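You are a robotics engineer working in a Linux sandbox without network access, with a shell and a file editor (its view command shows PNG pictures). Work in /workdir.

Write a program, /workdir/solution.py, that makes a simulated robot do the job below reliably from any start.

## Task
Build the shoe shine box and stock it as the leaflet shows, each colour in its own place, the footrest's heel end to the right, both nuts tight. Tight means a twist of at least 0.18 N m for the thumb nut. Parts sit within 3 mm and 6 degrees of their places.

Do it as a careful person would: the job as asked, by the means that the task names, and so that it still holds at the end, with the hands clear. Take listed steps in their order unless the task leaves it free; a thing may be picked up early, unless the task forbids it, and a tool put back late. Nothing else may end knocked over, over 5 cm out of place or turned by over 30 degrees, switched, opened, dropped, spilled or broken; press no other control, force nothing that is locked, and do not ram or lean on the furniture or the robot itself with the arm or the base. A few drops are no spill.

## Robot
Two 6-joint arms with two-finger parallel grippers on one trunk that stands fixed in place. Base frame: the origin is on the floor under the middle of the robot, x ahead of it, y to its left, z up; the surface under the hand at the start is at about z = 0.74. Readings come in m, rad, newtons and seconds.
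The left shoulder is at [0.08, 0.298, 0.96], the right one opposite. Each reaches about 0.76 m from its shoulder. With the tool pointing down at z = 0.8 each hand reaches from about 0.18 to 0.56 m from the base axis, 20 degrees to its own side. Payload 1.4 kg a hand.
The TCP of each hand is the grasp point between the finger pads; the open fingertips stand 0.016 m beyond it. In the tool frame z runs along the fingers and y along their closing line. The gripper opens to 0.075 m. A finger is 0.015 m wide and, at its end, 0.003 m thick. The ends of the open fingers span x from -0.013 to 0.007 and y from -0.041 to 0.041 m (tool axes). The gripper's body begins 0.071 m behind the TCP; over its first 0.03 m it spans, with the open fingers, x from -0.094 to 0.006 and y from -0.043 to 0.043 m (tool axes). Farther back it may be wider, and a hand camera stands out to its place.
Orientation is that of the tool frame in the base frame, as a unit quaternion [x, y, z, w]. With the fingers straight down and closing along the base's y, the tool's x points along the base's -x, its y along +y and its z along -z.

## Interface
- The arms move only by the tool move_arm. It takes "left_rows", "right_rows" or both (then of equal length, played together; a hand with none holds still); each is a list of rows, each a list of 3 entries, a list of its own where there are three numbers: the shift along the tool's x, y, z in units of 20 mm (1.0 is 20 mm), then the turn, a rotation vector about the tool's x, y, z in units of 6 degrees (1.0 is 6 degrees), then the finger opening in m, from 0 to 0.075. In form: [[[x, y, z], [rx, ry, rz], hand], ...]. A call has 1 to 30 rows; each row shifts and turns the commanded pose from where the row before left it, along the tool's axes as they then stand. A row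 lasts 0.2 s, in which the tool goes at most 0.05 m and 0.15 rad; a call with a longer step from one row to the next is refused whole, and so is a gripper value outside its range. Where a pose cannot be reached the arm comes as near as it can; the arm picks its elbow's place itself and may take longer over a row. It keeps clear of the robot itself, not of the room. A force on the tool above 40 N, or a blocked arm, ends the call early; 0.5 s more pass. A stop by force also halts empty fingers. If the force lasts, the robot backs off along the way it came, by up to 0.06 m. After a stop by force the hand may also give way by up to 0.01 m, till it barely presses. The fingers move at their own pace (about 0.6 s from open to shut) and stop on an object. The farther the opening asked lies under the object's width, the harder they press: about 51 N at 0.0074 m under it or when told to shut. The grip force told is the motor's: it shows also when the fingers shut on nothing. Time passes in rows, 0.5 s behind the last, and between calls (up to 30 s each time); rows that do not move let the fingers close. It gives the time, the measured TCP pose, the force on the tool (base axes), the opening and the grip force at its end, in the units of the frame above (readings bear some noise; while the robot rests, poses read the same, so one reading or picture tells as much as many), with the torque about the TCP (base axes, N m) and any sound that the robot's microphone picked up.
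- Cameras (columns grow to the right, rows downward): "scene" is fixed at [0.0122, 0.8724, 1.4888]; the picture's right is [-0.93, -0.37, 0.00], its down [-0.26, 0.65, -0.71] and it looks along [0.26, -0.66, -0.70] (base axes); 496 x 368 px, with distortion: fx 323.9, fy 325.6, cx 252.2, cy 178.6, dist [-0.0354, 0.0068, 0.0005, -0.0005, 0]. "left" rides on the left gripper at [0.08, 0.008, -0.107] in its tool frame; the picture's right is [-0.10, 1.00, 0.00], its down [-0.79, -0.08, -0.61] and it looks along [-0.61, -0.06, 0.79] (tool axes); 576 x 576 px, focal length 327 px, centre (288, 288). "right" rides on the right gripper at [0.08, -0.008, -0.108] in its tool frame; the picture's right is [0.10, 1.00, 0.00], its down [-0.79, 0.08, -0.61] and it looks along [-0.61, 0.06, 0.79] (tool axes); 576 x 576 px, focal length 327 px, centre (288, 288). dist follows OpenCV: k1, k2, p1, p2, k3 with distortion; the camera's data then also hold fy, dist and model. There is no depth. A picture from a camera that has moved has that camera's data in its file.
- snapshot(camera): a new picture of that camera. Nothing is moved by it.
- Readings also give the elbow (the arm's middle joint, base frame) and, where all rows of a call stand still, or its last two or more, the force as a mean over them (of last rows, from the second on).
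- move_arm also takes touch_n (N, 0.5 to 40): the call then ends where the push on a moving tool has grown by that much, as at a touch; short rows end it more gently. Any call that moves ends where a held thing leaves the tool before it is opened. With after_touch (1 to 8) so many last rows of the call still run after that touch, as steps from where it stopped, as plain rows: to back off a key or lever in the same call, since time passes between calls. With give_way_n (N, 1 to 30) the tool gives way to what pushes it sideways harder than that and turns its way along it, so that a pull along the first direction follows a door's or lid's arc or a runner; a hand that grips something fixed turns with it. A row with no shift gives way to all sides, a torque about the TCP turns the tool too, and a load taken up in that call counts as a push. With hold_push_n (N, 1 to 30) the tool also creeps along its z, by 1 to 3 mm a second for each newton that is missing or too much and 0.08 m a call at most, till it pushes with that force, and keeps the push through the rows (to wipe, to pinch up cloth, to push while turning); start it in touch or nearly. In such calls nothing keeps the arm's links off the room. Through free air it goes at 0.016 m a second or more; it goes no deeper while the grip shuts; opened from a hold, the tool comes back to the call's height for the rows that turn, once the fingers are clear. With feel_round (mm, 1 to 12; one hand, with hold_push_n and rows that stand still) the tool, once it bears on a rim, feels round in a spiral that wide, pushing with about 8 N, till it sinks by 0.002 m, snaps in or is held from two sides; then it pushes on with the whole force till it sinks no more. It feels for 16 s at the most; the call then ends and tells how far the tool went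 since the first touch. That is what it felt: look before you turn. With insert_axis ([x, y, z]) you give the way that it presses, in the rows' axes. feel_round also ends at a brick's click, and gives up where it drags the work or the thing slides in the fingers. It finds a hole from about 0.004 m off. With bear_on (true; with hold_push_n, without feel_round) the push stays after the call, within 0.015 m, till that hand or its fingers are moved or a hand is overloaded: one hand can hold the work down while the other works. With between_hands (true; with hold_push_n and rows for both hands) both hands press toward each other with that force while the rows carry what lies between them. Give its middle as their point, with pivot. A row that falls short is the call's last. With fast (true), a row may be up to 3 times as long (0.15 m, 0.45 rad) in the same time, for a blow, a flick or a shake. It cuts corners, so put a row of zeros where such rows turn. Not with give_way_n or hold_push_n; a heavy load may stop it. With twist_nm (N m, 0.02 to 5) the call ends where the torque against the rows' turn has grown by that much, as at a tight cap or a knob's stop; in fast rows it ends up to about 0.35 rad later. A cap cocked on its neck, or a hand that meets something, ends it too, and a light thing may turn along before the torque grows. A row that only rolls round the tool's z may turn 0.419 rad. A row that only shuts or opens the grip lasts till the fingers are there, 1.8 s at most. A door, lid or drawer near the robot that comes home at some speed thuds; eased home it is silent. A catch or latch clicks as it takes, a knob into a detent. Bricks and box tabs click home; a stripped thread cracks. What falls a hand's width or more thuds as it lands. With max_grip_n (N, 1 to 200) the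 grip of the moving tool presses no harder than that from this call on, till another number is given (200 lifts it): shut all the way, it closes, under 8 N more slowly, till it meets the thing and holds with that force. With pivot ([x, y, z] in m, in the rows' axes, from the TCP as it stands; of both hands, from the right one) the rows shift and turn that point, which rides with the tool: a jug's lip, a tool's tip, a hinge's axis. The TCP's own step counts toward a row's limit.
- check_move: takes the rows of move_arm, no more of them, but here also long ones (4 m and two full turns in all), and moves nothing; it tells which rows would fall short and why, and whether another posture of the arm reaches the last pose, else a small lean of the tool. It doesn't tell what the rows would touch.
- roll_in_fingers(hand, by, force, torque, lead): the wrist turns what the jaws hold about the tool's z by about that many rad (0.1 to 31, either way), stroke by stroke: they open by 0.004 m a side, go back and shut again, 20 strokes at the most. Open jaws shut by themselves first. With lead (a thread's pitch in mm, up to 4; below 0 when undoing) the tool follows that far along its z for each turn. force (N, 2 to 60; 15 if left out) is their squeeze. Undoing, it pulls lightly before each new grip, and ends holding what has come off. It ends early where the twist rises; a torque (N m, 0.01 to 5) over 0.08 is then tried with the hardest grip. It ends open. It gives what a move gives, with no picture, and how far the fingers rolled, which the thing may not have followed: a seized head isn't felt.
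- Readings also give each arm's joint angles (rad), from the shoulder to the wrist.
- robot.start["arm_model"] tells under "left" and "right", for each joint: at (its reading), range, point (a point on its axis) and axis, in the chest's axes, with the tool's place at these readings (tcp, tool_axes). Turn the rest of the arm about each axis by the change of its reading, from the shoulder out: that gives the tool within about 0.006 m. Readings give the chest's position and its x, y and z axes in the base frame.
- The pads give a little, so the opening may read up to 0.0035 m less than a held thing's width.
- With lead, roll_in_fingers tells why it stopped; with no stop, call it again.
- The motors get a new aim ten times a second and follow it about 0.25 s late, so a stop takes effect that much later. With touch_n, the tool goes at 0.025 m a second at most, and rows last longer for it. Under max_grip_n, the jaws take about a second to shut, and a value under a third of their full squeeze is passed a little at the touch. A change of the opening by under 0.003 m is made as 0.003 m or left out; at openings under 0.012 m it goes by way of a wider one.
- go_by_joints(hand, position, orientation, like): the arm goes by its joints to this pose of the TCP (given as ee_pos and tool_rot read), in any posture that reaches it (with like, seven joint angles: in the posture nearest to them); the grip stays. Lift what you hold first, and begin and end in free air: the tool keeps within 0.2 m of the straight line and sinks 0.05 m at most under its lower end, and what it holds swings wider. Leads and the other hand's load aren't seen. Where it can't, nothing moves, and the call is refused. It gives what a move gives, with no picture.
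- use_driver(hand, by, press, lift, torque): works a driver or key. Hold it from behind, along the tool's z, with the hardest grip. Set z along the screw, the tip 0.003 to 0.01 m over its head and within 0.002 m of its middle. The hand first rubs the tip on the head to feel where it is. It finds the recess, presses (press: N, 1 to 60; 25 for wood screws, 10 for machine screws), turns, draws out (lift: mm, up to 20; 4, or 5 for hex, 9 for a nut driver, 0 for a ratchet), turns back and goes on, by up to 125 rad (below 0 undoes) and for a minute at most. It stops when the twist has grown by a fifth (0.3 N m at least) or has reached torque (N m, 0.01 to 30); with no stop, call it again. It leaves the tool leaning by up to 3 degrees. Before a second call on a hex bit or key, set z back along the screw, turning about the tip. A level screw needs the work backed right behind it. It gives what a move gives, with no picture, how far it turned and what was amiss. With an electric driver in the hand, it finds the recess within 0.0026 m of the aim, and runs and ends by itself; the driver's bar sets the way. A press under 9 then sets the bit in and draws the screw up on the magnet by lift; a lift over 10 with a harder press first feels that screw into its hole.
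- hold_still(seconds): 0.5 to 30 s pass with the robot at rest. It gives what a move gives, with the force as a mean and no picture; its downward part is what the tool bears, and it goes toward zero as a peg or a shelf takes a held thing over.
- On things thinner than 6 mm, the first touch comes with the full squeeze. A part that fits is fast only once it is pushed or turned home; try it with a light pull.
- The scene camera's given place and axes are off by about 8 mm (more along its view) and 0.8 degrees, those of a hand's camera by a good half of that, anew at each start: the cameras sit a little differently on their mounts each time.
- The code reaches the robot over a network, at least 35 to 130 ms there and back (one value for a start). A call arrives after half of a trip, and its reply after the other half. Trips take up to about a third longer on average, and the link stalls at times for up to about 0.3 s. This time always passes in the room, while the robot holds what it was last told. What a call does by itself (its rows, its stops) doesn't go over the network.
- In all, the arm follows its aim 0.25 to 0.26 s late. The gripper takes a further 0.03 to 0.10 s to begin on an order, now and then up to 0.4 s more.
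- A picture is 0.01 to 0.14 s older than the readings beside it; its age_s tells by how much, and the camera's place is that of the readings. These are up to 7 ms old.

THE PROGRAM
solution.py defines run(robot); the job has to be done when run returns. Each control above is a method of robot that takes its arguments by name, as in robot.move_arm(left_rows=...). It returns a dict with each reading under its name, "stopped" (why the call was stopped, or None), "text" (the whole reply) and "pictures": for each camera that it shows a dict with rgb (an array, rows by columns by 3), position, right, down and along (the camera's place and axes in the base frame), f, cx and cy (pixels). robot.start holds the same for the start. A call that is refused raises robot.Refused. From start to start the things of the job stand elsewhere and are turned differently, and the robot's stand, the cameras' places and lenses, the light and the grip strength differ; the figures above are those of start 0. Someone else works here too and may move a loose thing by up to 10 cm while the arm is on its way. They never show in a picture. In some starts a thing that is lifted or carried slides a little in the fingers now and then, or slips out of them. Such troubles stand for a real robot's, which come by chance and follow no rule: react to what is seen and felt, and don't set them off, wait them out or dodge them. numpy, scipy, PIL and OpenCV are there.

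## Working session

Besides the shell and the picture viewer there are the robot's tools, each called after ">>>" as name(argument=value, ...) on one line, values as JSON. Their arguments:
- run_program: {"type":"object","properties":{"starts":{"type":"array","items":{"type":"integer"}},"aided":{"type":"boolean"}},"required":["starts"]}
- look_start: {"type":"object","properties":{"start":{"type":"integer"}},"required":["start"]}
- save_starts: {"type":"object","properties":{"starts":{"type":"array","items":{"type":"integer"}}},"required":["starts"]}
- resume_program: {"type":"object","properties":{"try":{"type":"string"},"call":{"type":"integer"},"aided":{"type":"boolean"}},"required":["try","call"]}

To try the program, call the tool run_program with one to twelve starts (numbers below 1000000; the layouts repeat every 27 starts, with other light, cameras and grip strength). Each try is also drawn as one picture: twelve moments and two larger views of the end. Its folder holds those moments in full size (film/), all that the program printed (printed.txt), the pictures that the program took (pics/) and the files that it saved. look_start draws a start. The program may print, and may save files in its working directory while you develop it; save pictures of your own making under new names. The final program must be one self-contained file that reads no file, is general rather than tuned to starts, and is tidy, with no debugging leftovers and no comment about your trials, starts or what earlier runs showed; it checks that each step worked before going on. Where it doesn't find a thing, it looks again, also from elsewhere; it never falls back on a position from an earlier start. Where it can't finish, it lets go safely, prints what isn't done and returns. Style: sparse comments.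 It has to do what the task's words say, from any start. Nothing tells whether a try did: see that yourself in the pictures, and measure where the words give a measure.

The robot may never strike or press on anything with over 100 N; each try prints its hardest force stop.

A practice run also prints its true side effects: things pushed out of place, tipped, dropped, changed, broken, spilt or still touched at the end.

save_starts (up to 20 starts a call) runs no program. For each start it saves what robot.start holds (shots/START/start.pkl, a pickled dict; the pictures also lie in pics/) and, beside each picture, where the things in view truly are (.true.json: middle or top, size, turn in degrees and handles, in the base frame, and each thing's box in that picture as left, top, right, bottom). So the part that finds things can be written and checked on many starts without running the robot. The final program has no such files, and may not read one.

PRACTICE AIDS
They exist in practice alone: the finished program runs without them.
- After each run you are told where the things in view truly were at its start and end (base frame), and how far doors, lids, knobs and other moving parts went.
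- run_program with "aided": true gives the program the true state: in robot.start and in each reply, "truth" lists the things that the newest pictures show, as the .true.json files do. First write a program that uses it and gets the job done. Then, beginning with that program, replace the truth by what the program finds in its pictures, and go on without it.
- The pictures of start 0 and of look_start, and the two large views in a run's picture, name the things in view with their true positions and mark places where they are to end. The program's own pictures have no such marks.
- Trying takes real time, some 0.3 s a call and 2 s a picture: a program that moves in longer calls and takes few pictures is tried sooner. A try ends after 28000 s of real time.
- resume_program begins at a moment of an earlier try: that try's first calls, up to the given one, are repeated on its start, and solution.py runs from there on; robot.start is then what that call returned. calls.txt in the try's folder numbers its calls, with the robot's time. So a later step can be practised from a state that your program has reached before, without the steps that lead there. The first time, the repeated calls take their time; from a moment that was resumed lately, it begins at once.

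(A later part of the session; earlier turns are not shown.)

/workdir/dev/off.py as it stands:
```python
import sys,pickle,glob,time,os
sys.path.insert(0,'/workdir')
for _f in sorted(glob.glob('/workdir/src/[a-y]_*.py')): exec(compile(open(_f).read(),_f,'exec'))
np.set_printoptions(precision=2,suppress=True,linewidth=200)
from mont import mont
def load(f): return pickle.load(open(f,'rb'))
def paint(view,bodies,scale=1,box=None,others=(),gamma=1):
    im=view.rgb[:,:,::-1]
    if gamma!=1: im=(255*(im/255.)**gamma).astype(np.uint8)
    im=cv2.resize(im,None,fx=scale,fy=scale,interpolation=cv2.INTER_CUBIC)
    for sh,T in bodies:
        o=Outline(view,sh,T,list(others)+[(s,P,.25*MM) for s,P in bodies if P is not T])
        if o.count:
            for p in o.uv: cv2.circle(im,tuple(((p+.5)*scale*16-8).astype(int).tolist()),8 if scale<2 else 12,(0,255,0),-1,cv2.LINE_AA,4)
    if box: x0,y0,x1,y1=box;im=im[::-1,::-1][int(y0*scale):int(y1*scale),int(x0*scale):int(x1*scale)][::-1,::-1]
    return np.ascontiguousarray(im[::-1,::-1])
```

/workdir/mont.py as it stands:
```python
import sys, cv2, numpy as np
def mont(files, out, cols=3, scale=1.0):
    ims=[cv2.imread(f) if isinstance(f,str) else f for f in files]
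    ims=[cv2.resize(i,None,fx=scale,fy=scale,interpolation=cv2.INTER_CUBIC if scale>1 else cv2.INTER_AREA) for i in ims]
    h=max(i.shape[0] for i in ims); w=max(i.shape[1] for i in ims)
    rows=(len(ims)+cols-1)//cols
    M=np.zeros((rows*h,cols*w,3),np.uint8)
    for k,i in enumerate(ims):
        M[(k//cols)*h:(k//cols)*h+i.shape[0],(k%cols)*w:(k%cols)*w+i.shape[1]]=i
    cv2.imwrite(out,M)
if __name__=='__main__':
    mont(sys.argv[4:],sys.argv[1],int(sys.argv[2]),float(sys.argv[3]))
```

View /workdir/tmp/a.png

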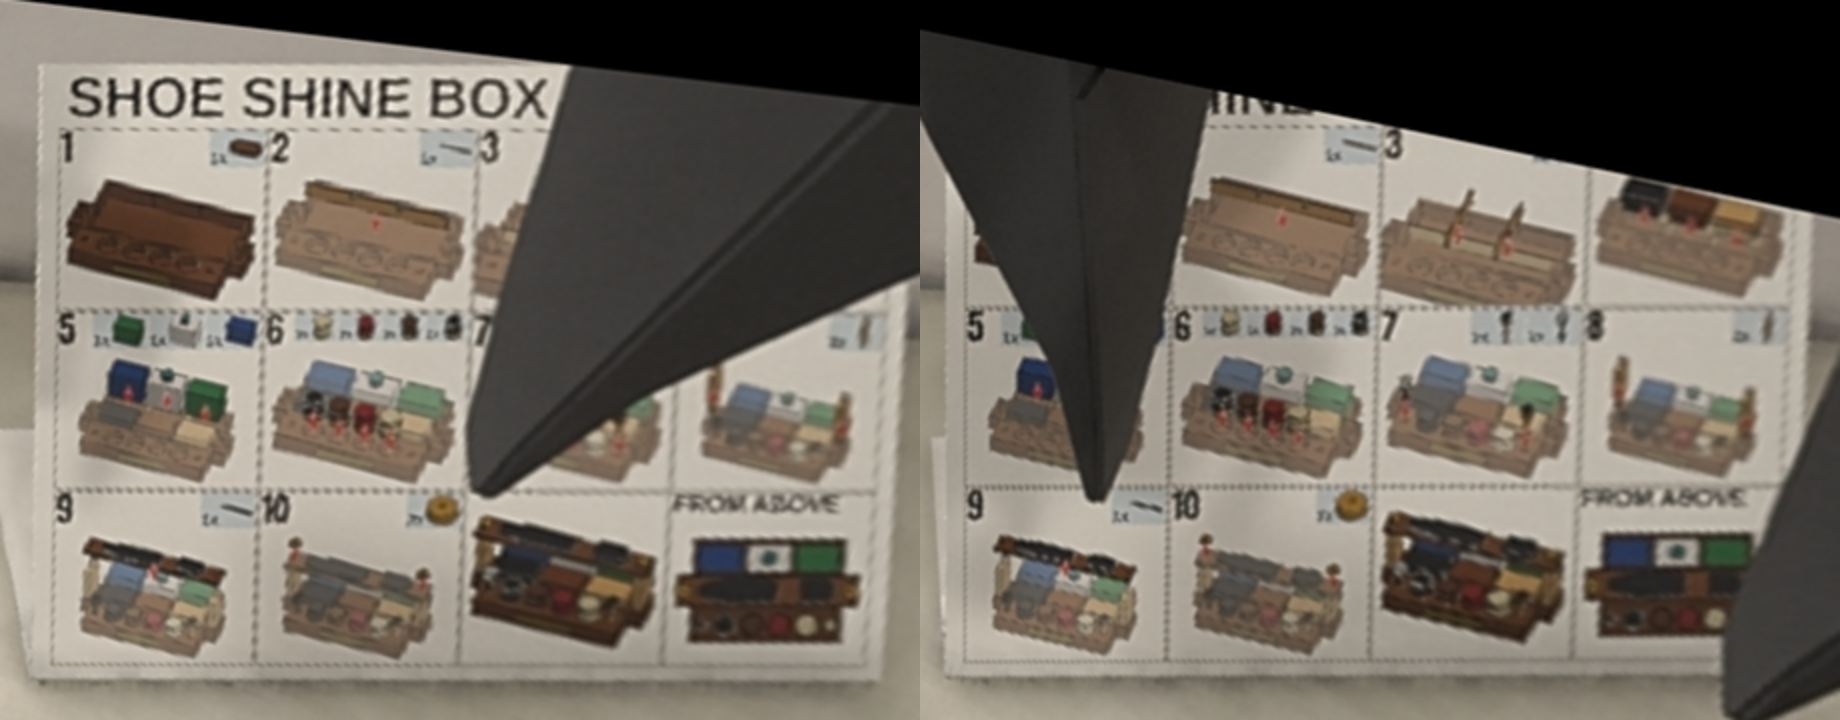

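```bash
cd /workdir && ls && wc -l src/*.py && cat src/a_geom.py src/b_parts.py
```

```text
crop.py
dev
mont.py
pics
runs
shots
solution.py
src
start0
tmp
vw.py
  213 src/a_geom.py
  170 src/b_parts.py
  145 src/c_arm.py
  255 src/d_vision.py
  783 total
import itertools
import math
import re
from functools import cached_property

import cv2
import numpy as np
from scipy.spatial import ConvexHull
from scipy.spatial.transform import Rotation

cv2.setNumThreads(1)

MM = 0.001
DEG = math.pi / 180
EX, EY, EZ = np.eye(3)


# ---------------------------------------------------------------- frames

def unit(v):
    v = np.asarray(v, float)
    return v / np.maximum(np.linalg.norm(v, axis=-1, keepdims=True), 1e-12)


def cross(a, b):
    a, b = np.asarray(a), np.asarray(b)
    return a[..., [1, 2, 0]] * b[..., [2, 0, 1]] - a[..., [2, 0, 1]] * b[..., [1, 2, 0]]


def turn(w):
    return cv2.Rodrigues(np.asarray(w, float))[0]


def turn_of(R):
    w = np.array([R[2, 1] - R[1, 2], R[0, 2] - R[2, 0], R[1, 0] - R[0, 1]]) / 2
    s, c = math.sqrt(w @ w), (R[0, 0] + R[1, 1] + R[2, 2] - 1) / 2
    if c < -0.9:
        return Rotation.from_matrix(R).as_rotvec()
    return w * (math.atan2(s, c) / s if s > 1e-9 else 1.0)


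def frame(p=(0, 0, 0), R=None):
    T = np.eye(4)
    T[:3, 3] = p
    if R is not None:
        T[:3, :3] = R
    return T


def flat(x, y, z, yaw=0.0):
    return frame((x, y, z), turn(EZ * yaw))


def inv(T):
    R = T[:3, :3].T
    return frame(-R @ T[:3, 3], R)


def apply(T, p):
    return np.asarray(p) @ T[:3, :3].T + T[:3, 3]


def shifted(T, d):
    return frame(T[:3, 3] + d, T[:3, :3])


def nudged(T, d):
    """T shifted by d[:3] and turned about its own origin by d[3:], in the parent's axes."""
    return frame(T[:3, 3] + d[:3], turn(d[3:]) @ T[:3, :3])


def offset(A, B):
    """The nudge that takes B to A."""
    return np.concatenate([A[:3, 3] - B[:3, 3], turn_of(A[:3, :3] @ B[:3, :3].T)])


def yaw_of(T):
    return math.atan2(T[1, 0], T[0, 0])


def wrap(a, period=2 * math.pi):
    return (a + period / 2) % period - period / 2


def norm(v):
    return float(np.linalg.norm(v))


def skew(v):
    return np.array([[0, -v[2], v[1]], [v[2], 0, -v[0]], [-v[1], v[0], 0.0]])


# ---------------------------------------------------------------- shapes

class Shape:
    """Edge samples for tracking and convex solids for occlusion and clearance; built in mm."""

    def __init__(self, paint, step=3.0):
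        self.paint, self.step = paint, step
        self.rows, self.hulls, self.paints = [], [], []

    def _add(self, p, t, n1=EZ, n2=EZ, radius=0.0, weight=1.0):
        row = np.empty((len(p), 14))
        row[:, :3], row[:, 3:6], row[:, 6:9], row[:, 9:12] = p * MM, t, n1, n2
        row[:, 12], row[:, 13] = radius * MM, weight
        self.rows.append(row)

    def line(self, a, b, n1=EZ, n2=EZ, radius=0.0, weight=1.0):
        a, b = np.array(a, float), np.array(b, float)
        n = max(1, int(round(norm(b - a) / self.step - 0.2)))
        self._add(a + np.outer((np.arange(n) + 0.5) / n, b - a), unit(b - a), n1, n2, radius, weight)

    def path(self, xy, z, weight=1.0):
        for a, b in zip(xy[:-1], xy[1:]):
            self.line((*a, z), (*b, z), weight=weight)

    def rectangle(self, x0, x1, y0, y1, z, weight=1.0):
        self.path([(x0, y0), (x1, y0), (x1, y1), (x0, y1), (x0, y0)], z, weight)

    def ring(self, x, y, z, r, face=1, radius=0.0, weight=1.0):
        n = max(12, 4 * int(round(1.57 * r / self.step)))
        a = (np.arange(n) + 0.5) * 2 * math.pi / n
        out = np.c_[np.cos(a), np.sin(a), 0 * a]
        self._add(out * (r - radius) + (x, y, z - face * radius), cross(EZ, out), out, EZ * face, radius, weight)

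    def solid(self, corners):
        self.hulls.append(np.array(corners, float) * MM)
        self.paints.append(self.paint)

    def block(self, x0, x1, y0, y1, z0, z1, radius=0.0, edges=True, weight=1.0):
        span = np.array([sorted((x0, x1)), sorted((y0, y1)), (z0, z1)], float)
        core = span + np.array([0.3, -0.3]) * radius
        self.solid([(x, y, z) for x in core[0] for y in core[1] for z in core[2]])
        span += np.array([1, -1]) * radius
        for k in range(3 if edges else 0):
            i, j = (k + 1) % 3, (k + 2) % 3
            for si in (0, 1):
                for sj in (0, 1):
                    a = np.zeros(3)
                    a[i], a[j], a[k] = span[i, si], span[j, sj], span[k, 0]
                    b = a.copy()
                    b[k] = span[k, 1]
                    self.line(a, b, np.eye(3)[i] * (2 * si - 1), np.eye(3)[j] * (2 * sj - 1), radius, weight)

    def rod(self, x, y, z0, z1, r, radius=0.0, ends=(1.0, 1.0), weight=1.0):
        a = np.arange(12) * math.pi / 6
        core = r - 0.3 * radius
        self.solid([(x + core * math.cos(b), y + core * math.sin(b), z) for b in a
                    for z in (z0 + 0.3 * radius, z1 - 0.3 * radius)])
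        for side in (1, -1) if weight else ():
            self.line((x, y, z0 + radius), (x, y, z1 - radius), np.zeros(3), EZ * side, r, weight)
        for z, face, w in ((z0, -1, ends[0]), (z1, 1, ends[1])):
            if w:
                self.ring(x, y, z, r, face, radius, w)

    def done(self):
        self.edges = np.vstack(self.rows) if self.rows else np.zeros((0, 14))
        faces = []
        for h in self.hulls:
            eq = ConvexHull(h).equations
            faces.append(eq[np.sort(np.unique(eq.round(6) + 0.0, axis=0, return_index=True)[1])])
        self.planes = np.vstack(faces)
        self.starts = np.cumsum([0] + [len(f) for f in faces[:-1]])
        corners = np.vstack(self.hulls)
        self.lo, self.hi = corners.min(0), corners.max(0)
        self.middle, self.reach = (self.lo + self.hi) / 2, norm(self.hi - self.lo) / 2
        return self

    def outline(self, eye):
        """Edge points, tangents, weights and their indices as seen from eye (the shape's own frame)."""
        e = self.edges
        p, t, n1, n2, r, w = e[:, :3], e[:, 3:6], e[:, 6:9], e[:, 9:12], e[:, 12], e[:, 13].copy()
        if not r.any():
            return p, t, w
        v = eye - p
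        v = v - t * (v * t).sum(1)[:, None]
        d = np.maximum(np.linalg.norm(v, axis=1), 1e-6)
        v = v / d[:, None]
        side, mean = cross(t, v), n1 + n2
        is_rod = ~n1.any(1)
        sign = np.where(is_rod, n2[:, 2], np.sign((side * mean).sum(1)))
        s = np.minimum(r / d, 1.0)[:, None]
        out = side * sign[:, None] * np.sqrt(1 - s * s) + v * s
        f1, f2 = (n1 * v).sum(1) > s[:, 0], (n2 * v).sum(1) > s[:, 0]
        crease = f1 & f2 & ~is_rod & (r > 0)
        out[crease] = unit(mean[crease])
        w[crease] *= np.clip(0.7 * MM / r[crease], 0, 1)
        w[~f1 & ~f2 & ~is_rod & (r > 0)] = 0
        return p + out * r[:, None], t, w

    def entry(self, eye, points, shrink=0.25 * MM):
        """How far along the ray to each point each solid is first met; infinite where it is missed."""
        gap = (self.planes[:, :3] @ eye + self.planes[:, 3] + shrink).astype(np.float32)[:, None]
        rate = (self.planes[:, :3] @ (points - eye).T).astype(np.float32)
        rate[np.abs(rate) < 1e-9] = 1e-9
        at = -gap / rate
        enter = np.maximum(np.maximum.reduceat(np.where(rate < 0, at, 0), self.starts), 0)
        leave = np.minimum.reduceat(np.where(rate > 0, at, 9), self.starts)
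        return np.where(enter < leave, enter, np.inf)

    def hides(self, eye, points, shrink=0.25 * MM):
        """Which of the points lie behind this shape, all in its own frame."""
        ray, to = points - eye, self.middle - eye
        k = np.clip(ray @ to / (ray * ray).sum(1), 0, 1)
        hidden = np.linalg.norm(ray * k[:, None] - to, axis=1) < self.reach - shrink
        if hidden.any():
            hidden[hidden] = self.entry(eye, points[hidden], shrink).min(0) < 1
        return hidden

    def distance(self, points):
        """A lower bound of each point's distance from the shape; below zero inside."""
        d = self.planes[:, :3] @ points.T + self.planes[:, 3:]
        return np.maximum.reduceat(d, self.starts).min(0)


# ---------------------------------------------------------------- the kit

TABLE, TRAY = 0.74, 0.744


def make_box():
    s = Shape('walnut', 4.0)
    for limits in ((-140, 140, -97, -28, 0, 40), (-140, 140, 88, 97, 0, 40), (-140, 140, -97, 97, 0, 9)):
        s.block(*limits, edges=False)
    for k, y in ((1, 97), (-1, -97)):
        s.line((-140, y, 40), (140, y, 40))
        s.line((-140, y, 0), (140, y, 0), weight=0.2)
        s.block(k * 131.1, k * 140, -97, 97, 0, 40, edges=False)
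        s.block(k * 140, k * 166, -30.8, 30.8, 0, 40, edges=False)
        s.path([(k * x, y) for x, y in ((140, -97), (140, -30.8), (166, -30.8), (166, 30.8), (140, 30.8), (140, 97))], 40)
        s.rectangle(k * 146.9, k * 159.55, -20.35, 20.35, 40)
        s.path([(k * x, y) for x, y in (
            (0, -28), (41.6, -28), (41.6, -32), (47.4, -32), (47.4, -28), (131.1, -28), (131.1, 27.1), (135.1, 27.1),
            (135.1, 32.9), (131.1, 32.9), (131.1, 88), (47.4, 88), (47.4, 92), (41.6, 92), (41.6, 88), (0, 88))], 40)
        s.path([(0, -28), (k * 131.1, -28), (k * 131.1, 88), (0, 88)], 9, 0.2)
        for x, y in ((140, 97), (140, -97), (166, 30.8), (166, -30.8)):
            s.line((k * x, y, 0), (k * x, y, 40), weight=0.7)
        for x, y in ((41.6, -28), (47.4, -28), (41.6, 88), (47.4, 88), (131.1, 27.1), (131.1, 32.9)):
            s.line((k * x, y, 9), (k * x, y, 40), weight=0.5)
        for x, r in ((25, 20.85), (75.1, 20.85), (119.15, 6.6)):
            s.ring(k * x, -63.1, 40, r)
    return s.done()


def make_tray(half):
    s = Shape('tray', 8.0)
    s.block(-173, 173, -half, half, 0, 3.7, edges=False)
    for k in (1, -1):
        s.block(-173, 173, k * half, k * (half - 3), 0, 11.7, edges=False)
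        s.block(k * 173, k * 170, -half, half, 0, 11.7, edges=False)
        s.line((-161, k * half, 11.8), (161, k * half, 11.8))
        s.line((k * 173, 12 - half, 11.8), (k * 173, half - 12, 11.8))
    return s.done()


def make_divider(half, notches, notched_top):
    s = Shape('beech')
    t, height, mid = 2.5, 30.5, 15.2
    xs = [-half] + [x + k * 3 for x in notches for k in (-1, 1)] + [half]
    cut, whole = (height, 0) if notched_top else (0, height)
    s.block(-half, half, -t, t, *sorted((mid, whole)), edges=False)
    for a, b in zip(xs[::2], xs[1::2]):
        s.block(a, b, -t, t, 0, height, edges=False)
        for y in (-t, t):
            s.line((a, y, cut), (b, y, cut))
    for y in (-t, t):
        s.line((-half, y, whole), (half, y, whole))
        for x in xs:
            s.line((x, y, cut), (x, y, whole if abs(x) == half else mid))
        for x in notches:
            s.line((x - 3, y, mid), (x + 3, y, mid))
    for x, z in [(x, cut) for x in xs] + [(half, whole), (-half, whole)]:
        s.line((x, -t, z), (x, t, z))
    return s.done()


def make_upright():
    s = Shape('beech')
    s.block(-8, 8, -25, 25, 29.3, 111.3, 1.3)
    s.block(-6, 6, -20, 20, 0, 30)
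    s.paint = None
    s.rod(0, 0, 111, 137, 2.9, ends=(0, 0.7), weight=0.7)
    return s.done()


def make_footrest():
    s = Shape('walnut', 4.0)
    s.block(-168, 168, -25, 25, 0, 12)
    s.step = 2.0
    for x in (-153.3, 153.3):
        s.ring(x, 0, 12, 4)
    s.paint, s.step = 'black', 4.0
    arc = np.linspace(-90, 90, 11) * DEG
    heel = [(60.5, -21)] + [(105 + 20.3 * math.cos(a), 21 * math.sin(a)) for a in arc] + [(60.5, 21)]
    half = [(19.9, 13), (17.7, 17.9), (13, 20.2), (-70.3, 24), (-120, 13), (-123.9, 10.7), (-125.3, 6.5)]
    for pad, z in ((heel, 25.7), (half + [(x, -y) for x, y in half[::-1]], 19.8)):
        s.path(pad + pad[:1], z)
        s.path(pad + pad[:1], 12, 0.5)
        s.solid([(x, y, h) for x, y in pad for h in (12, z)])
    return s.done()


def make_nut():
    s = Shape('brass', 2.0)
    s.rod(0, 0, 0, 12, 12.5, ends=(0.3, 1), weight=0.5)
    s.ring(0, 0, 12, 3.2)
    s.ring(0, 0, 0, 3.2, -1)
    return s.done()


def make_jar():
    s = Shape(None)
    s.rod(0, 0, 0, 31, 19.8, 0.5, ends=(0.6, 0))
    s.paint = 'own'
    s.rod(0, 0, 31.1, 46, 19.9, 1.2, ends=(0.3, 1))
    return s.done()


def make_dauber():
    s = Shape('own', 2.5)
    s.rod(0, 0, 0, 56, 6, ends=(1, 0))
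    s.rod(0, 0, 56, 64, 12.1, 0.7, ends=(1, 0))
    s.paint = 'bristle'
    s.rod(0, 0, 64, 78, 11.8, 2, ends=(0, 0.4), weight=0.4)
    return s.done()


def make_brush():
    s = Shape('own')
    s.block(-39, 39, -24, 24, 26, 48, 3.5)
    s.paint = None
    s.block(-35, 35, -20, 20, 0, 27, weight=0.15)
    return s.done()


def make_carton():
    s = Shape('own')
    s.block(-39, 39, -24, 24, 0, 64)
    return s.done()


def make_flask():
    s = Shape('white')
    s.block(-39, 39, -24, 24, 0, 63.5, 4)
    s.paint = 'teal'
    s.rod(0, 0, 63.5, 83, 14.2, 1.5, ends=(0.7, 1))
    return s.done()


def make_holder(*blocks):
    s = Shape('walnut')
    for b in blocks:
        s.block(*b)
    return s.done()


# ---------------------------------------------------------------- the hand

# Sections of a finger: z, x of its back edge, y of its inner face and of its outer face.
FINGER = ((15.4, -4.9, -0.5, 2.7), (6, -14.1, 0.05, 4.55), (-6, -24.9, 0.7, 6.4), (-20, -37.5, 1.5, 10.9),
          (-35, -50.4, 2.3, 17.3), (-48, -70.4, 3.0, 22.7), (-57, -93, 3.5, 24.5), (-67, -93, 3.7, 24.5))
FINGER_FRONT, TIP = 5.8, 15.5 * MM


def finger_rings(gap, side):
    return [np.array([(x, side * (gap * 500 + y), z) for x, y in
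                      ((FINGER_FRONT, inner), (FINGER_FRONT, outer), (back, outer), (back, inner))])
            for z, back, inner, outer in FINGER]


def make_hand(gap):
    s = Shape(None)
    for side in (1, -1):
        rings = finger_rings(gap, side)
        for i, j in ((0, 2), (2, 4), (4, 5), (5, 7)):
            s.solid(np.vstack(rings[i:j + 1]))
        for a, b in zip(rings[:4], rings[1:5]):
            s.line(a[1], b[1])
            s.line(a[3], b[3])
        s.line(rings[0][0], rings[0][1], weight=2)
    s.block(-94, 6, -43, 43, -95, -64, edges=False)
    s.rod(-44, 0, -215, -95, 32, ends=(0, 0), weight=0)
    return s.done()
```

```bash
cd /workdir && cat src/c_arm.py src/d_vision.py
```

```text
# ---------------------------------------------------------------- arm geometry

UPPER, FORE, WRIST, NOSE, CRANK = 0.264, (0.245, 0.06), 0.074, 0.1663, 0.044
LIMIT = np.array([[-1.7, -1.536, -1.536, -1.536, -1.536, -2.059], [1.7, 2.059, 1.483, 1.536, 1.536, 2.059]])
FLANGE = np.array([[0, 0, 1], [0, 1, 0], [-1, 0, 0.0]])
DOWN = np.diag([-1.0, 1.0, -1.0])


def about(axis, angles):
    i, j = (axis + 1) % 3, (axis + 2) % 3
    R = np.zeros(np.shape(angles) + (3, 3))
    R[..., axis, axis] = 1
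    R[..., i, i] = R[..., j, j] = np.cos(angles)
    R[..., j, i] = np.sin(angles)
    R[..., i, j] = -R[..., j, i]
    return R


def chain(q):
    """Tool poses, joint points and joint axes for joint angles (..., 6), from the foot of the arm."""
    R1 = about(2, q[..., 0])
    R2, R3, R4 = (R1 @ about(1, q[..., 1:k].sum(-1)) for k in (2, 3, 4))
    R5 = R4 @ about(2, q[..., 4])
    R6 = R5 @ about(0, q[..., 5])
    shoulder = 0.02 * R1[..., 0]
    elbow = shoulder + UPPER * R2[..., 2]
    wrist = elbow + FORE[0] * R3[..., 0] + FORE[1] * R3[..., 2]
    knuckle = wrist + WRIST * R4[..., 0]
    T = np.zeros(q.shape[:-1] + (4, 4))
    T[..., :3, :3], T[..., :3, 3], T[..., 3, 3] = R6 @ FLANGE, knuckle + NOSE * R6[..., 0] - CRANK * R6[..., 2], 1
    points = np.stack([0 * shoulder, shoulder, elbow, wrist, knuckle, knuckle], -2)
    axes = np.stack([R1[..., 2], R1[..., 1], R1[..., 1], R1[..., 1], R4[..., 2], R5[..., 0]], -2)
    return T, points, axes


def solve_chain(T):
    """Joint angles for tool poses (..., 4, 4), and the room left to the nearest limit (below zero: none)."""
    R, a = T[..., :3, :3], T[..., :3, 2]
    k = T[..., :3, 3] - NOSE * a - CRANK * R[..., 0]
    q1 = np.arctan2(k[..., 1], k[..., 0])
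    c, s = np.cos(q1), np.sin(q1)
    q5 = np.arcsin(np.clip(c * a[..., 1] - s * a[..., 0], -1, 1))
    dip = wrap(np.arctan2(-a[..., 2], c * a[..., 0] + s * a[..., 1]) - 1) + 1
    x, z = np.hypot(k[..., 0], k[..., 1]) - 0.02 - WRIST * np.cos(dip), k[..., 2] + WRIST * np.sin(dip)
    fore = math.hypot(*FORE)
    bend = (x * x + z * z - UPPER ** 2 - fore ** 2) / (2 * UPPER * fore)
    angle = np.arccos(np.clip(bend, -1, 1))
    q2 = np.arctan2(x, z) - np.arctan2(fore * np.sin(angle), UPPER + fore * np.cos(angle))
    q3 = angle - math.atan2(*FORE)
    rest = np.swapaxes(about(2, q1) @ about(1, dip) @ about(2, q5), -1, -2) @ R
    q = np.stack([q1, q2, q3, dip - q2 - q3, q5, np.arctan2(rest[..., 2, 1], rest[..., 1, 1])], -1)
    room = np.minimum(q - LIMIT[0], LIMIT[1] - q).min(-1)
    return q, np.minimum(room, np.where(bend < 1, angle - 0.3, 0.7 - bend))


def gravity(T, points, axes):
    """Rough torques that the arm's own weight puts on its joints."""
    hand = T[..., :3, 3] - 0.1 * T[..., :3, 2] - CRANK * T[..., :3, 0]
    mid = (points[..., 1:3, :] + points[..., 2:4, :]) / 2
    torque = np.zeros(points.shape[:-1])
    for at, mass, last in ((mid[..., 0, :], 1.3, 2), (mid[..., 1, :], 1.0, 3), (points[..., 4, :], 0.7, 4), (hand, 0.8, 6)):
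        lever = at[..., None, :] - points[..., :last, :]
        torque[..., :last] += 9.81 * mass * cross(axes[..., :last, :], lever)[..., 2] * -1
    return torque


def moved_to(point, origin):
    """Turns a nudge about origin into the same nudge about point."""
    M = np.eye(6)
    M[:3, 3:] = -skew(point - origin)
    return M


class Linkage:
    """One arm's readings, and the errors that lie between them and where the hand truly is."""

    OFFSET, JITTER, SLACK, SAG, FOOT, MOUNT = (slice(a, b) for a, b in zip((0, 6, 12, 18, 24, 30), range(6, 37, 6)))
    USUAL = MM * np.array([0] * 12 + [-2.8, -0.8, -0.2, -0.5, -1.2, -1.3] + [0, 0.6, 0, 6, 14, 0]
                          + [0, 0, 0, 2, -14, 0] + [0] * 6)
    SPREAD = MM * np.array([30] * 6 + [0.8, 0.7, 0.7, 0.9, 1.1, 1.3] + [1.5, 1, 1, 1, 1, 1] + [0, 1, 1.5, 5, 8, 0]
                           + [7, 7, 7, 7, 7, 0] + [5, 5, 5, 11, 11, 11])

    def __init__(self, name, start):
        self.name, self.side = name, 1 if name == 'left' else -1
        self.foot = frame(np.round(start['chest position'], 3) + (0.06, 0.3 * self.side, 0))
        self.errors, self.slack, self.q = self.USUAL.copy(), np.zeros(6), None
        self.read(start)
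        self.mount = inv(self.foot @ chain(self.q)[0]) @ camera_of(start['pictures'][name])

    def read(self, reply):
        a, k = np.array(reply[self.name + '_joint angles']), self.side
        q = np.array([-k * a[0], a[1], a[3] - math.pi / 2, a[4], k * (a[5] - math.pi / 2), -k * a[6]])
        self.passed(self.sharpened(q, np.zeros(3), reply[self.name + '_ee_pos'], 0.7))
        self.gap, self.force = reply[self.name + '_finger_gap'], np.array(reply[self.name + '_force'])
        self.squeeze = reply[self.name + '_finger_force']

    def passed(self, q):
        if self.q is not None:
            self.slack = np.clip(self.slack + (q - self.q) / np.maximum(-self.errors[self.SLACK], 1.5 * MM), -1, 1)
        self.q = q

    def sharpened(self, q, point, position, trust):
        """Joint angles made finer by the position read for a point of the hand."""
        T, points, axes = chain(q)
        at = apply(T, point)
        J = cross(axes, at - points).T
        return q + J.T @ np.linalg.solve(J @ J.T + (0.15 / trust) ** 2 * np.eye(3), position - self.foot[:3, 3] - at)

    def bent(self, q, slack):
        e = self.errors
        return e[self.OFFSET] + e[self.JITTER] + e[self.SLACK] * slack + e[self.SAG] * gravity(*chain(q))

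    @property
    def stand(self):
        return nudged(self.foot, self.errors[self.FOOT])

    @property
    def lens(self):
        return nudged(self.mount, self.errors[self.MOUNT])

    @property
    def pose(self):
        return self.stand @ chain(self.q + self.bent(self.q, self.slack))[0]

    def nudge(self, d):
        self.errors += d

    def sway(self, point, size, camera=False):
        """How a thing riding on the hand at this point moves with the unknowns."""
        stand = self.stand
        T, points, axes = chain(self.q + self.bent(self.q, self.slack))
        torque = gravity(T, points, axes)
        T, axes = stand @ T, axes @ stand[:3, :3].T
        J = np.vstack([cross(axes, point - apply(stand, points)).T, axes.T])
        mount = moved_to(point, apply(T, self.lens[:3, 3])) @ np.kron(np.eye(2), T[:3, :3])
        A = np.zeros((6, size))
        A[:, self.span] = np.hstack([J, J, J * self.slack, J * torque, moved_to(point, stand[:3, 3]), mount * camera])
        return A


def camera_of(picture):
    U, _, Vt = np.linalg.svd(np.c_[picture['right'], picture['down'], picture['along']])
    return frame(picture['position'], U @ Vt)


# ---------------------------------------------------------------- pictures

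LINEAR = ((np.arange(256) / 255) ** 2.2).astype(np.float32)
BINS, ROWS = 8, 400


class View:
    """A hand camera's picture, with where it was taken from and what of the robot stood in it."""

    def __init__(self, arm, picture):
        self.arm, self.rgb = arm, np.asarray(picture['rgb'])[:ROWS]
        self.f, self.centre = picture['f'], np.array([picture['cx'], picture['cy']]) - 0.5
        self.size = np.array(self.rgb.shape[1::-1])
        self.light = cv2.GaussianBlur(LINEAR[self.rgb], (0, 0), 0.7)
        self.q, self.slack, self.gap = arm.q, arm.slack, arm.gap
        self.pose, self.robot = arm.pose @ arm.lens, []

    @property
    def eye(self):
        return self.pose[:3, 3]

    def project(self, points):
        x = (points - self.eye) @ self.pose[:3, :3]
        z = x[..., 2:]
        return np.where(z > 0.03, x[..., :2] / np.maximum(z, 0.03) * self.f + self.centre, -999.0)

    def rays(self, uv):
        return np.concatenate([(uv - self.centre) / self.f, np.ones_like(uv[..., :1])], -1) @ self.pose[:3, :3].T

    def within(self, uv, margin=3):
        return ((uv > margin) & (uv < self.size - 1 - margin)).all(-1)

    def sees(self, points, bodies, margin=3):
        """Which points are in the picture and behind neither the robot nor the (shape, pose, shrink) bodies."""
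        ok = self.within(self.project(points), margin)
        for shape, pose, shrink in bodies:
            if ok.any():
                back = inv(pose)
                ok[ok] = ~shape.hides(apply(back, self.eye), apply(back, points[ok]), shrink)
        return ok

    def flow(self, points, origin):
        """Pixel motion (n, 2, 6) of the points for a nudge about origin."""
        R = self.pose[:3, :3]
        x = (points - self.eye) @ R
        D = (R.T[None, :2] - (x[:, :2] / x[:, 2:])[:, :, None] * R.T[2]) * (self.f / x[:, 2])[:, None, None]
        return np.concatenate([D, cross((points - origin)[:, None], D)], 2)

    def normals(self, points, tangents):
        step = self.project(points + tangents * 1e-4) - self.project(points)
        return unit(step[..., ::-1] * (1, -1))

    @cached_property
    def edge_distance(self):
        """For each direction of edge, every pixel's distance to the nearest such edge, in quarter pixels."""
        image = cv2.GaussianBlur(self.light, (0, 0), 0.7) ** 0.45 * 255
        gx, gy = cv2.Sobel(image, cv2.CV_32F, 1, 0), cv2.Sobel(image, cv2.CV_32F, 0, 1)
        best = (gx * gx + gy * gy).argmax(2)[..., None]
        gx, gy = (np.take_along_axis(g, best, 2)[..., 0] for g in (gx, gy))
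        edge = cv2.Canny(gx.astype(np.int16), gy.astype(np.int16), 14, 28, L2gradient=True) > 0
        way = np.arctan2(gy, gx) * (BINS / math.pi)
        maps = [cv2.distanceTransform((~(edge & (np.abs(wrap(way - k, BINS)) < 0.95))).astype(np.uint8), cv2.DIST_L2, 3)
                for k in range(BINS)]
        return np.minimum(np.array(maps) * 4, 255).astype(np.uint8)

    def closeness(self, uv, normals, spread):
        """From 0 to 1, how near each pixel is to an edge that runs across its normal."""
        way = np.rint(np.arctan2(normals[..., 1], normals[..., 0]) * (BINS / math.pi)).astype(int) % BINS
        u, v = (np.clip(uv[..., k] + 0.5, 0, self.size[k] - 1).astype(int) for k in (0, 1))
        return np.exp(-0.5 * (np.arange(256) / 4 / spread) ** 2).astype(np.float32)[self.edge_distance[way, v, u]]

    def edges_near(self, uv, normals, reach):
        """The offset along each normal of the likeliest edge within reach, and how clear it is."""
        s = np.arange(-reach - 1, reach + 1.01, 0.5)
        along = normals[:, ::-1] * (1, -1)
        grid = (uv[:, None, None] + normals[:, None, None] * s[:, None, None]
                + along[:, None, None] * np.array([[-1.0], [0], [1]])).reshape(len(uv), -1, 2).astype(np.float32)
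        line = cv2.remap(self.light, grid, None, cv2.INTER_CUBIC, borderMode=cv2.BORDER_REPLICATE)
        line = line.reshape(len(uv), len(s), 3, 3).mean(2)
        slope = np.linalg.norm(line[:, 2:] - line[:, :-2], axis=2)
        clear = (slope * 116 / (np.maximum(line[:, 1:-1].mean(2), 0) + 0.004) ** 0.55)[:, 1:-1]
        before, here, after, s = slope[:, :-2], slope[:, 1:-1], slope[:, 2:], s[2:-2]
        merit = np.where((here >= before) & (here > after), np.sqrt(clear) * np.exp(-0.5 * (s / (0.6 * reach)) ** 2), 0)
        at = np.arange(len(uv)), merit.argmax(1)
        bend = np.minimum(before[at] - 2 * here[at] + after[at], -1e-9)
        shift = s[at[1]] + np.clip(0.25 * (before[at] - after[at]) / bend, -0.3, 0.3)
        return shift, np.where((merit[at] > 0) & (clear[at] > 3), np.minimum(clear[at] / 12, 1), 0)


class Outline:
    """The edges of a shape that a view should show, for finding the nudge that lays them on the picture."""

    def __init__(self, view, shape, pose, others, margin=3):
        self.view, self.origin = view, pose[:3, 3]
        p, t, w = shape.outline(apply(inv(pose), view.eye))
        p, t = apply(pose, p), t @ pose[:3, :3].T
        ok = w > 0
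        ok[ok] = view.sees(p[ok], [(shape, pose, 0.25 * MM)] + others, margin)
        self.points, self.tangents, self.weights = p[ok], t[ok], w[ok]
        self.count = float(self.weights.sum())
        if self.count:
            self.uv, self.flow = view.project(self.points), view.flow(self.points, self.origin)
            self.normals = view.normals(self.points, self.tangents)

    def metric(self):
        return np.einsum('nij,nik->jk', self.flow, self.flow) / len(self.flow)

    def score(self, nudges, spread, most=140):
        k = slice(None, None, len(self.uv) // most + 1)
        uv = self.uv[k] + (nudges @ self.flow[k].reshape(-1, 6).T).reshape(len(nudges), -1, 2)
        near = np.where(self.view.within(uv, 1), self.view.closeness(uv, self.normals[k], spread), 0.3)
        return near @ self.weights[k] / self.weights[k].sum()

    def equations(self, reach):
        """Normal equations for a further nudge, and the weight of the edges that were met closely."""
        shift, clear = self.view.edges_near(self.uv, self.normals, reach)
        J = np.einsum('ni,nij->nj', self.normals, self.flow)
        w = self.weights * clear / (1 + (shift / (0.25 * reach)) ** 2)
        met = float(self.weights @ (np.minimum(2 * clear, 1) * np.exp(-0.5 * (shift / 0.7) ** 2)))
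        w *= min(1, 0.1 + 12 / max(w.sum(), 1)) / 0.35 ** 2
        return J.T @ (J * w[:, None]), J.T @ (w * shift), met


class Match:
    """The nudge, within the covariance S, that best lays a shape on its edges in some views."""

    def __init__(self, views, shape, pose, S, others):
        self.views, self.shape, self.start, self.S, self.others = views, shape, pose, S, others
        self.quality = self.count = self.surprise = 0.0
        self.nudge = np.zeros(6)
        best = None
        for guess in self._guesses():
            trial = self._settle(guess)
            if trial and (best is None or trial[0] > best[0]):
                best = trial
        if best:
            _, self.quality, self.count, self.surprise, self.nudge, self.H, self.g = best
        self.pose = nudged(pose, self.nudge)

    def _outlines(self, d, margin=3):
        pose = nudged(self.start, d)
        found = (Outline(v, self.shape, pose, self.others(v), margin) for v in self.views)
        return [o for o in found if o.count > 3]

    def _guesses(self):
        outlines = self._outlines(np.zeros(6))
        if not outlines:
            return []
        counts = np.array([o.count for o in outlines])
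        counts /= counts.sum()
        metric = sum(o.metric() * c for o, c in zip(outlines, counts))
        values, vectors = np.linalg.eigh(self.S)
        root = vectors * np.sqrt(np.maximum(values, 0))
        gains, axes = np.linalg.eigh(root.T @ metric @ root)
        root, gains = root @ axes, np.sqrt(np.maximum(gains, 1e-9))
        if gains[-1] < 0.6:
            return [np.zeros(6)]
        rng = np.random.default_rng(0)
        radius = gains[-1]
        u = rng.normal(size=(int(np.clip(250 * radius, 300, 2500)), 6)) * np.minimum(1.4, 0.4 + 2.5 * gains / radius)
        while True:
            radius *= 0.45
            d = u @ root.T
            merit = sum(o.score(d, max(0.9, 0.55 * radius)) * c for o, c in zip(outlines, counts)) - 0.003 * (u * u).sum(1)
            u = u[np.argsort(-merit)]
            kept = []
            for row in u[:400]:
                if len(kept) < 24 and (not kept or (((row - kept) * gains) ** 2).sum(1).min() > max(0.7, 0.5 * radius) ** 2):
                    kept.append(row)
            if radius < 0.6:
                break
            u = np.repeat(kept, 40, 0)
            u += rng.normal(size=u.shape) * np.minimum(0.6, 0.7 * radius / gains) * (np.arange(len(u)) % 40 > 0)[:, None]
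        chosen = kept[:1]
        for row in kept:
            if len(chosen) < 3 and (((row - chosen) * gains) ** 2).sum(1).min() > 2.0 ** 2:
                chosen.append(row)
        return np.array(chosen) @ root.T

    def _settle(self, d):
        for reach in (3.5, 2.5, 2, 2):
            outlines = self._outlines(d)
            if not outlines:
                return None
            H, g, met = (sum(x) for x in zip(*(o.equations(reach) for o in outlines)))
            g = g + H @ d
            u = np.linalg.solve(np.eye(6) + H @ self.S, g)
            d = self.S @ u
        count, surprise = sum(o.count for o in outlines), float(u @ d)
        return met / (count + 5) - 0.003 * surprise, met / count, count, surprise, d, H, g


class Thing:
    """A rigid thing; its pose is kept relative to what carries it: the room, the box or a hand."""

    def __init__(self, name, shape, colour=None):
        self.name, self.shape, self.colour = name, shape, colour
        self.parent = self.local = None

    @property
    def pose(self):
        return self.parent.pose @ self.local if self.parent else self.local

    def nudge(self, d):
        if self.local is not None:
            self.local = nudged(self.local, d)

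    def sway(self, point, size):
        A = self.parent.sway(point, size) if self.parent else np.zeros((6, size))
        R = self.parent.pose[:3, :3] if self.parent else np.eye(3)
        A[:, self.span] = moved_to(point, self.pose[:3, 3]) @ np.kron(np.eye(2), R)
        return A


class Belief:
    """A Kalman filter over the arms' errors and the poses of all things."""

    FLOOR = np.diag([0.1 * MM] * 3 + [0.0006] * 3) ** 2

    def __init__(self, arms, things):
        self.members, spreads = arms + things, []
        for m in self.members:
            own = list(m.SPREAD) if m in arms else [0.0] * 6
            m.span = slice(len(spreads), len(spreads) + len(own))
            spreads += own
        self.P = np.diag(spreads) ** 2

    def reset(self, span, covariance):
        self.P[span], self.P[:, span] = 0, 0
        self.P[span, span] = covariance

    def widen(self, span, covariance):
        self.P[span, span] += covariance

    def shake(self, arm):
        """Forget the small error that goes with one posture only."""
        arm.errors[arm.JITTER] = 0
        start = arm.span.start + arm.JITTER.start
        self.reset(slice(start, start + 6), np.diag(arm.SPREAD[arm.JITTER]) ** 2)

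    def relative(self, view, thing):
        point, size = thing.pose[:3, 3], len(self.P)
        A = thing.sway(point, size) - view.arm.sway(point, size, True)
        return A, A @ self.P @ A.T + self.FLOOR

    def absorb(self, A, match):
        PA = self.P @ A.T
        M = np.linalg.inv(np.eye(6) + match.H @ match.S)
        d = PA @ M @ match.g
        self.P -= PA @ M @ match.H @ PA.T
        self.P = (self.P + self.P.T) / 2
        for m in self.members:
            m.nudge(d[m.span])
```

```bash
cd /workdir && cat off.py c1.py e1.py
```

```text
cat: off.py: No such file or directory
cat: c1.py: No such file or directory
cat: e1.py: No such file or directory
```

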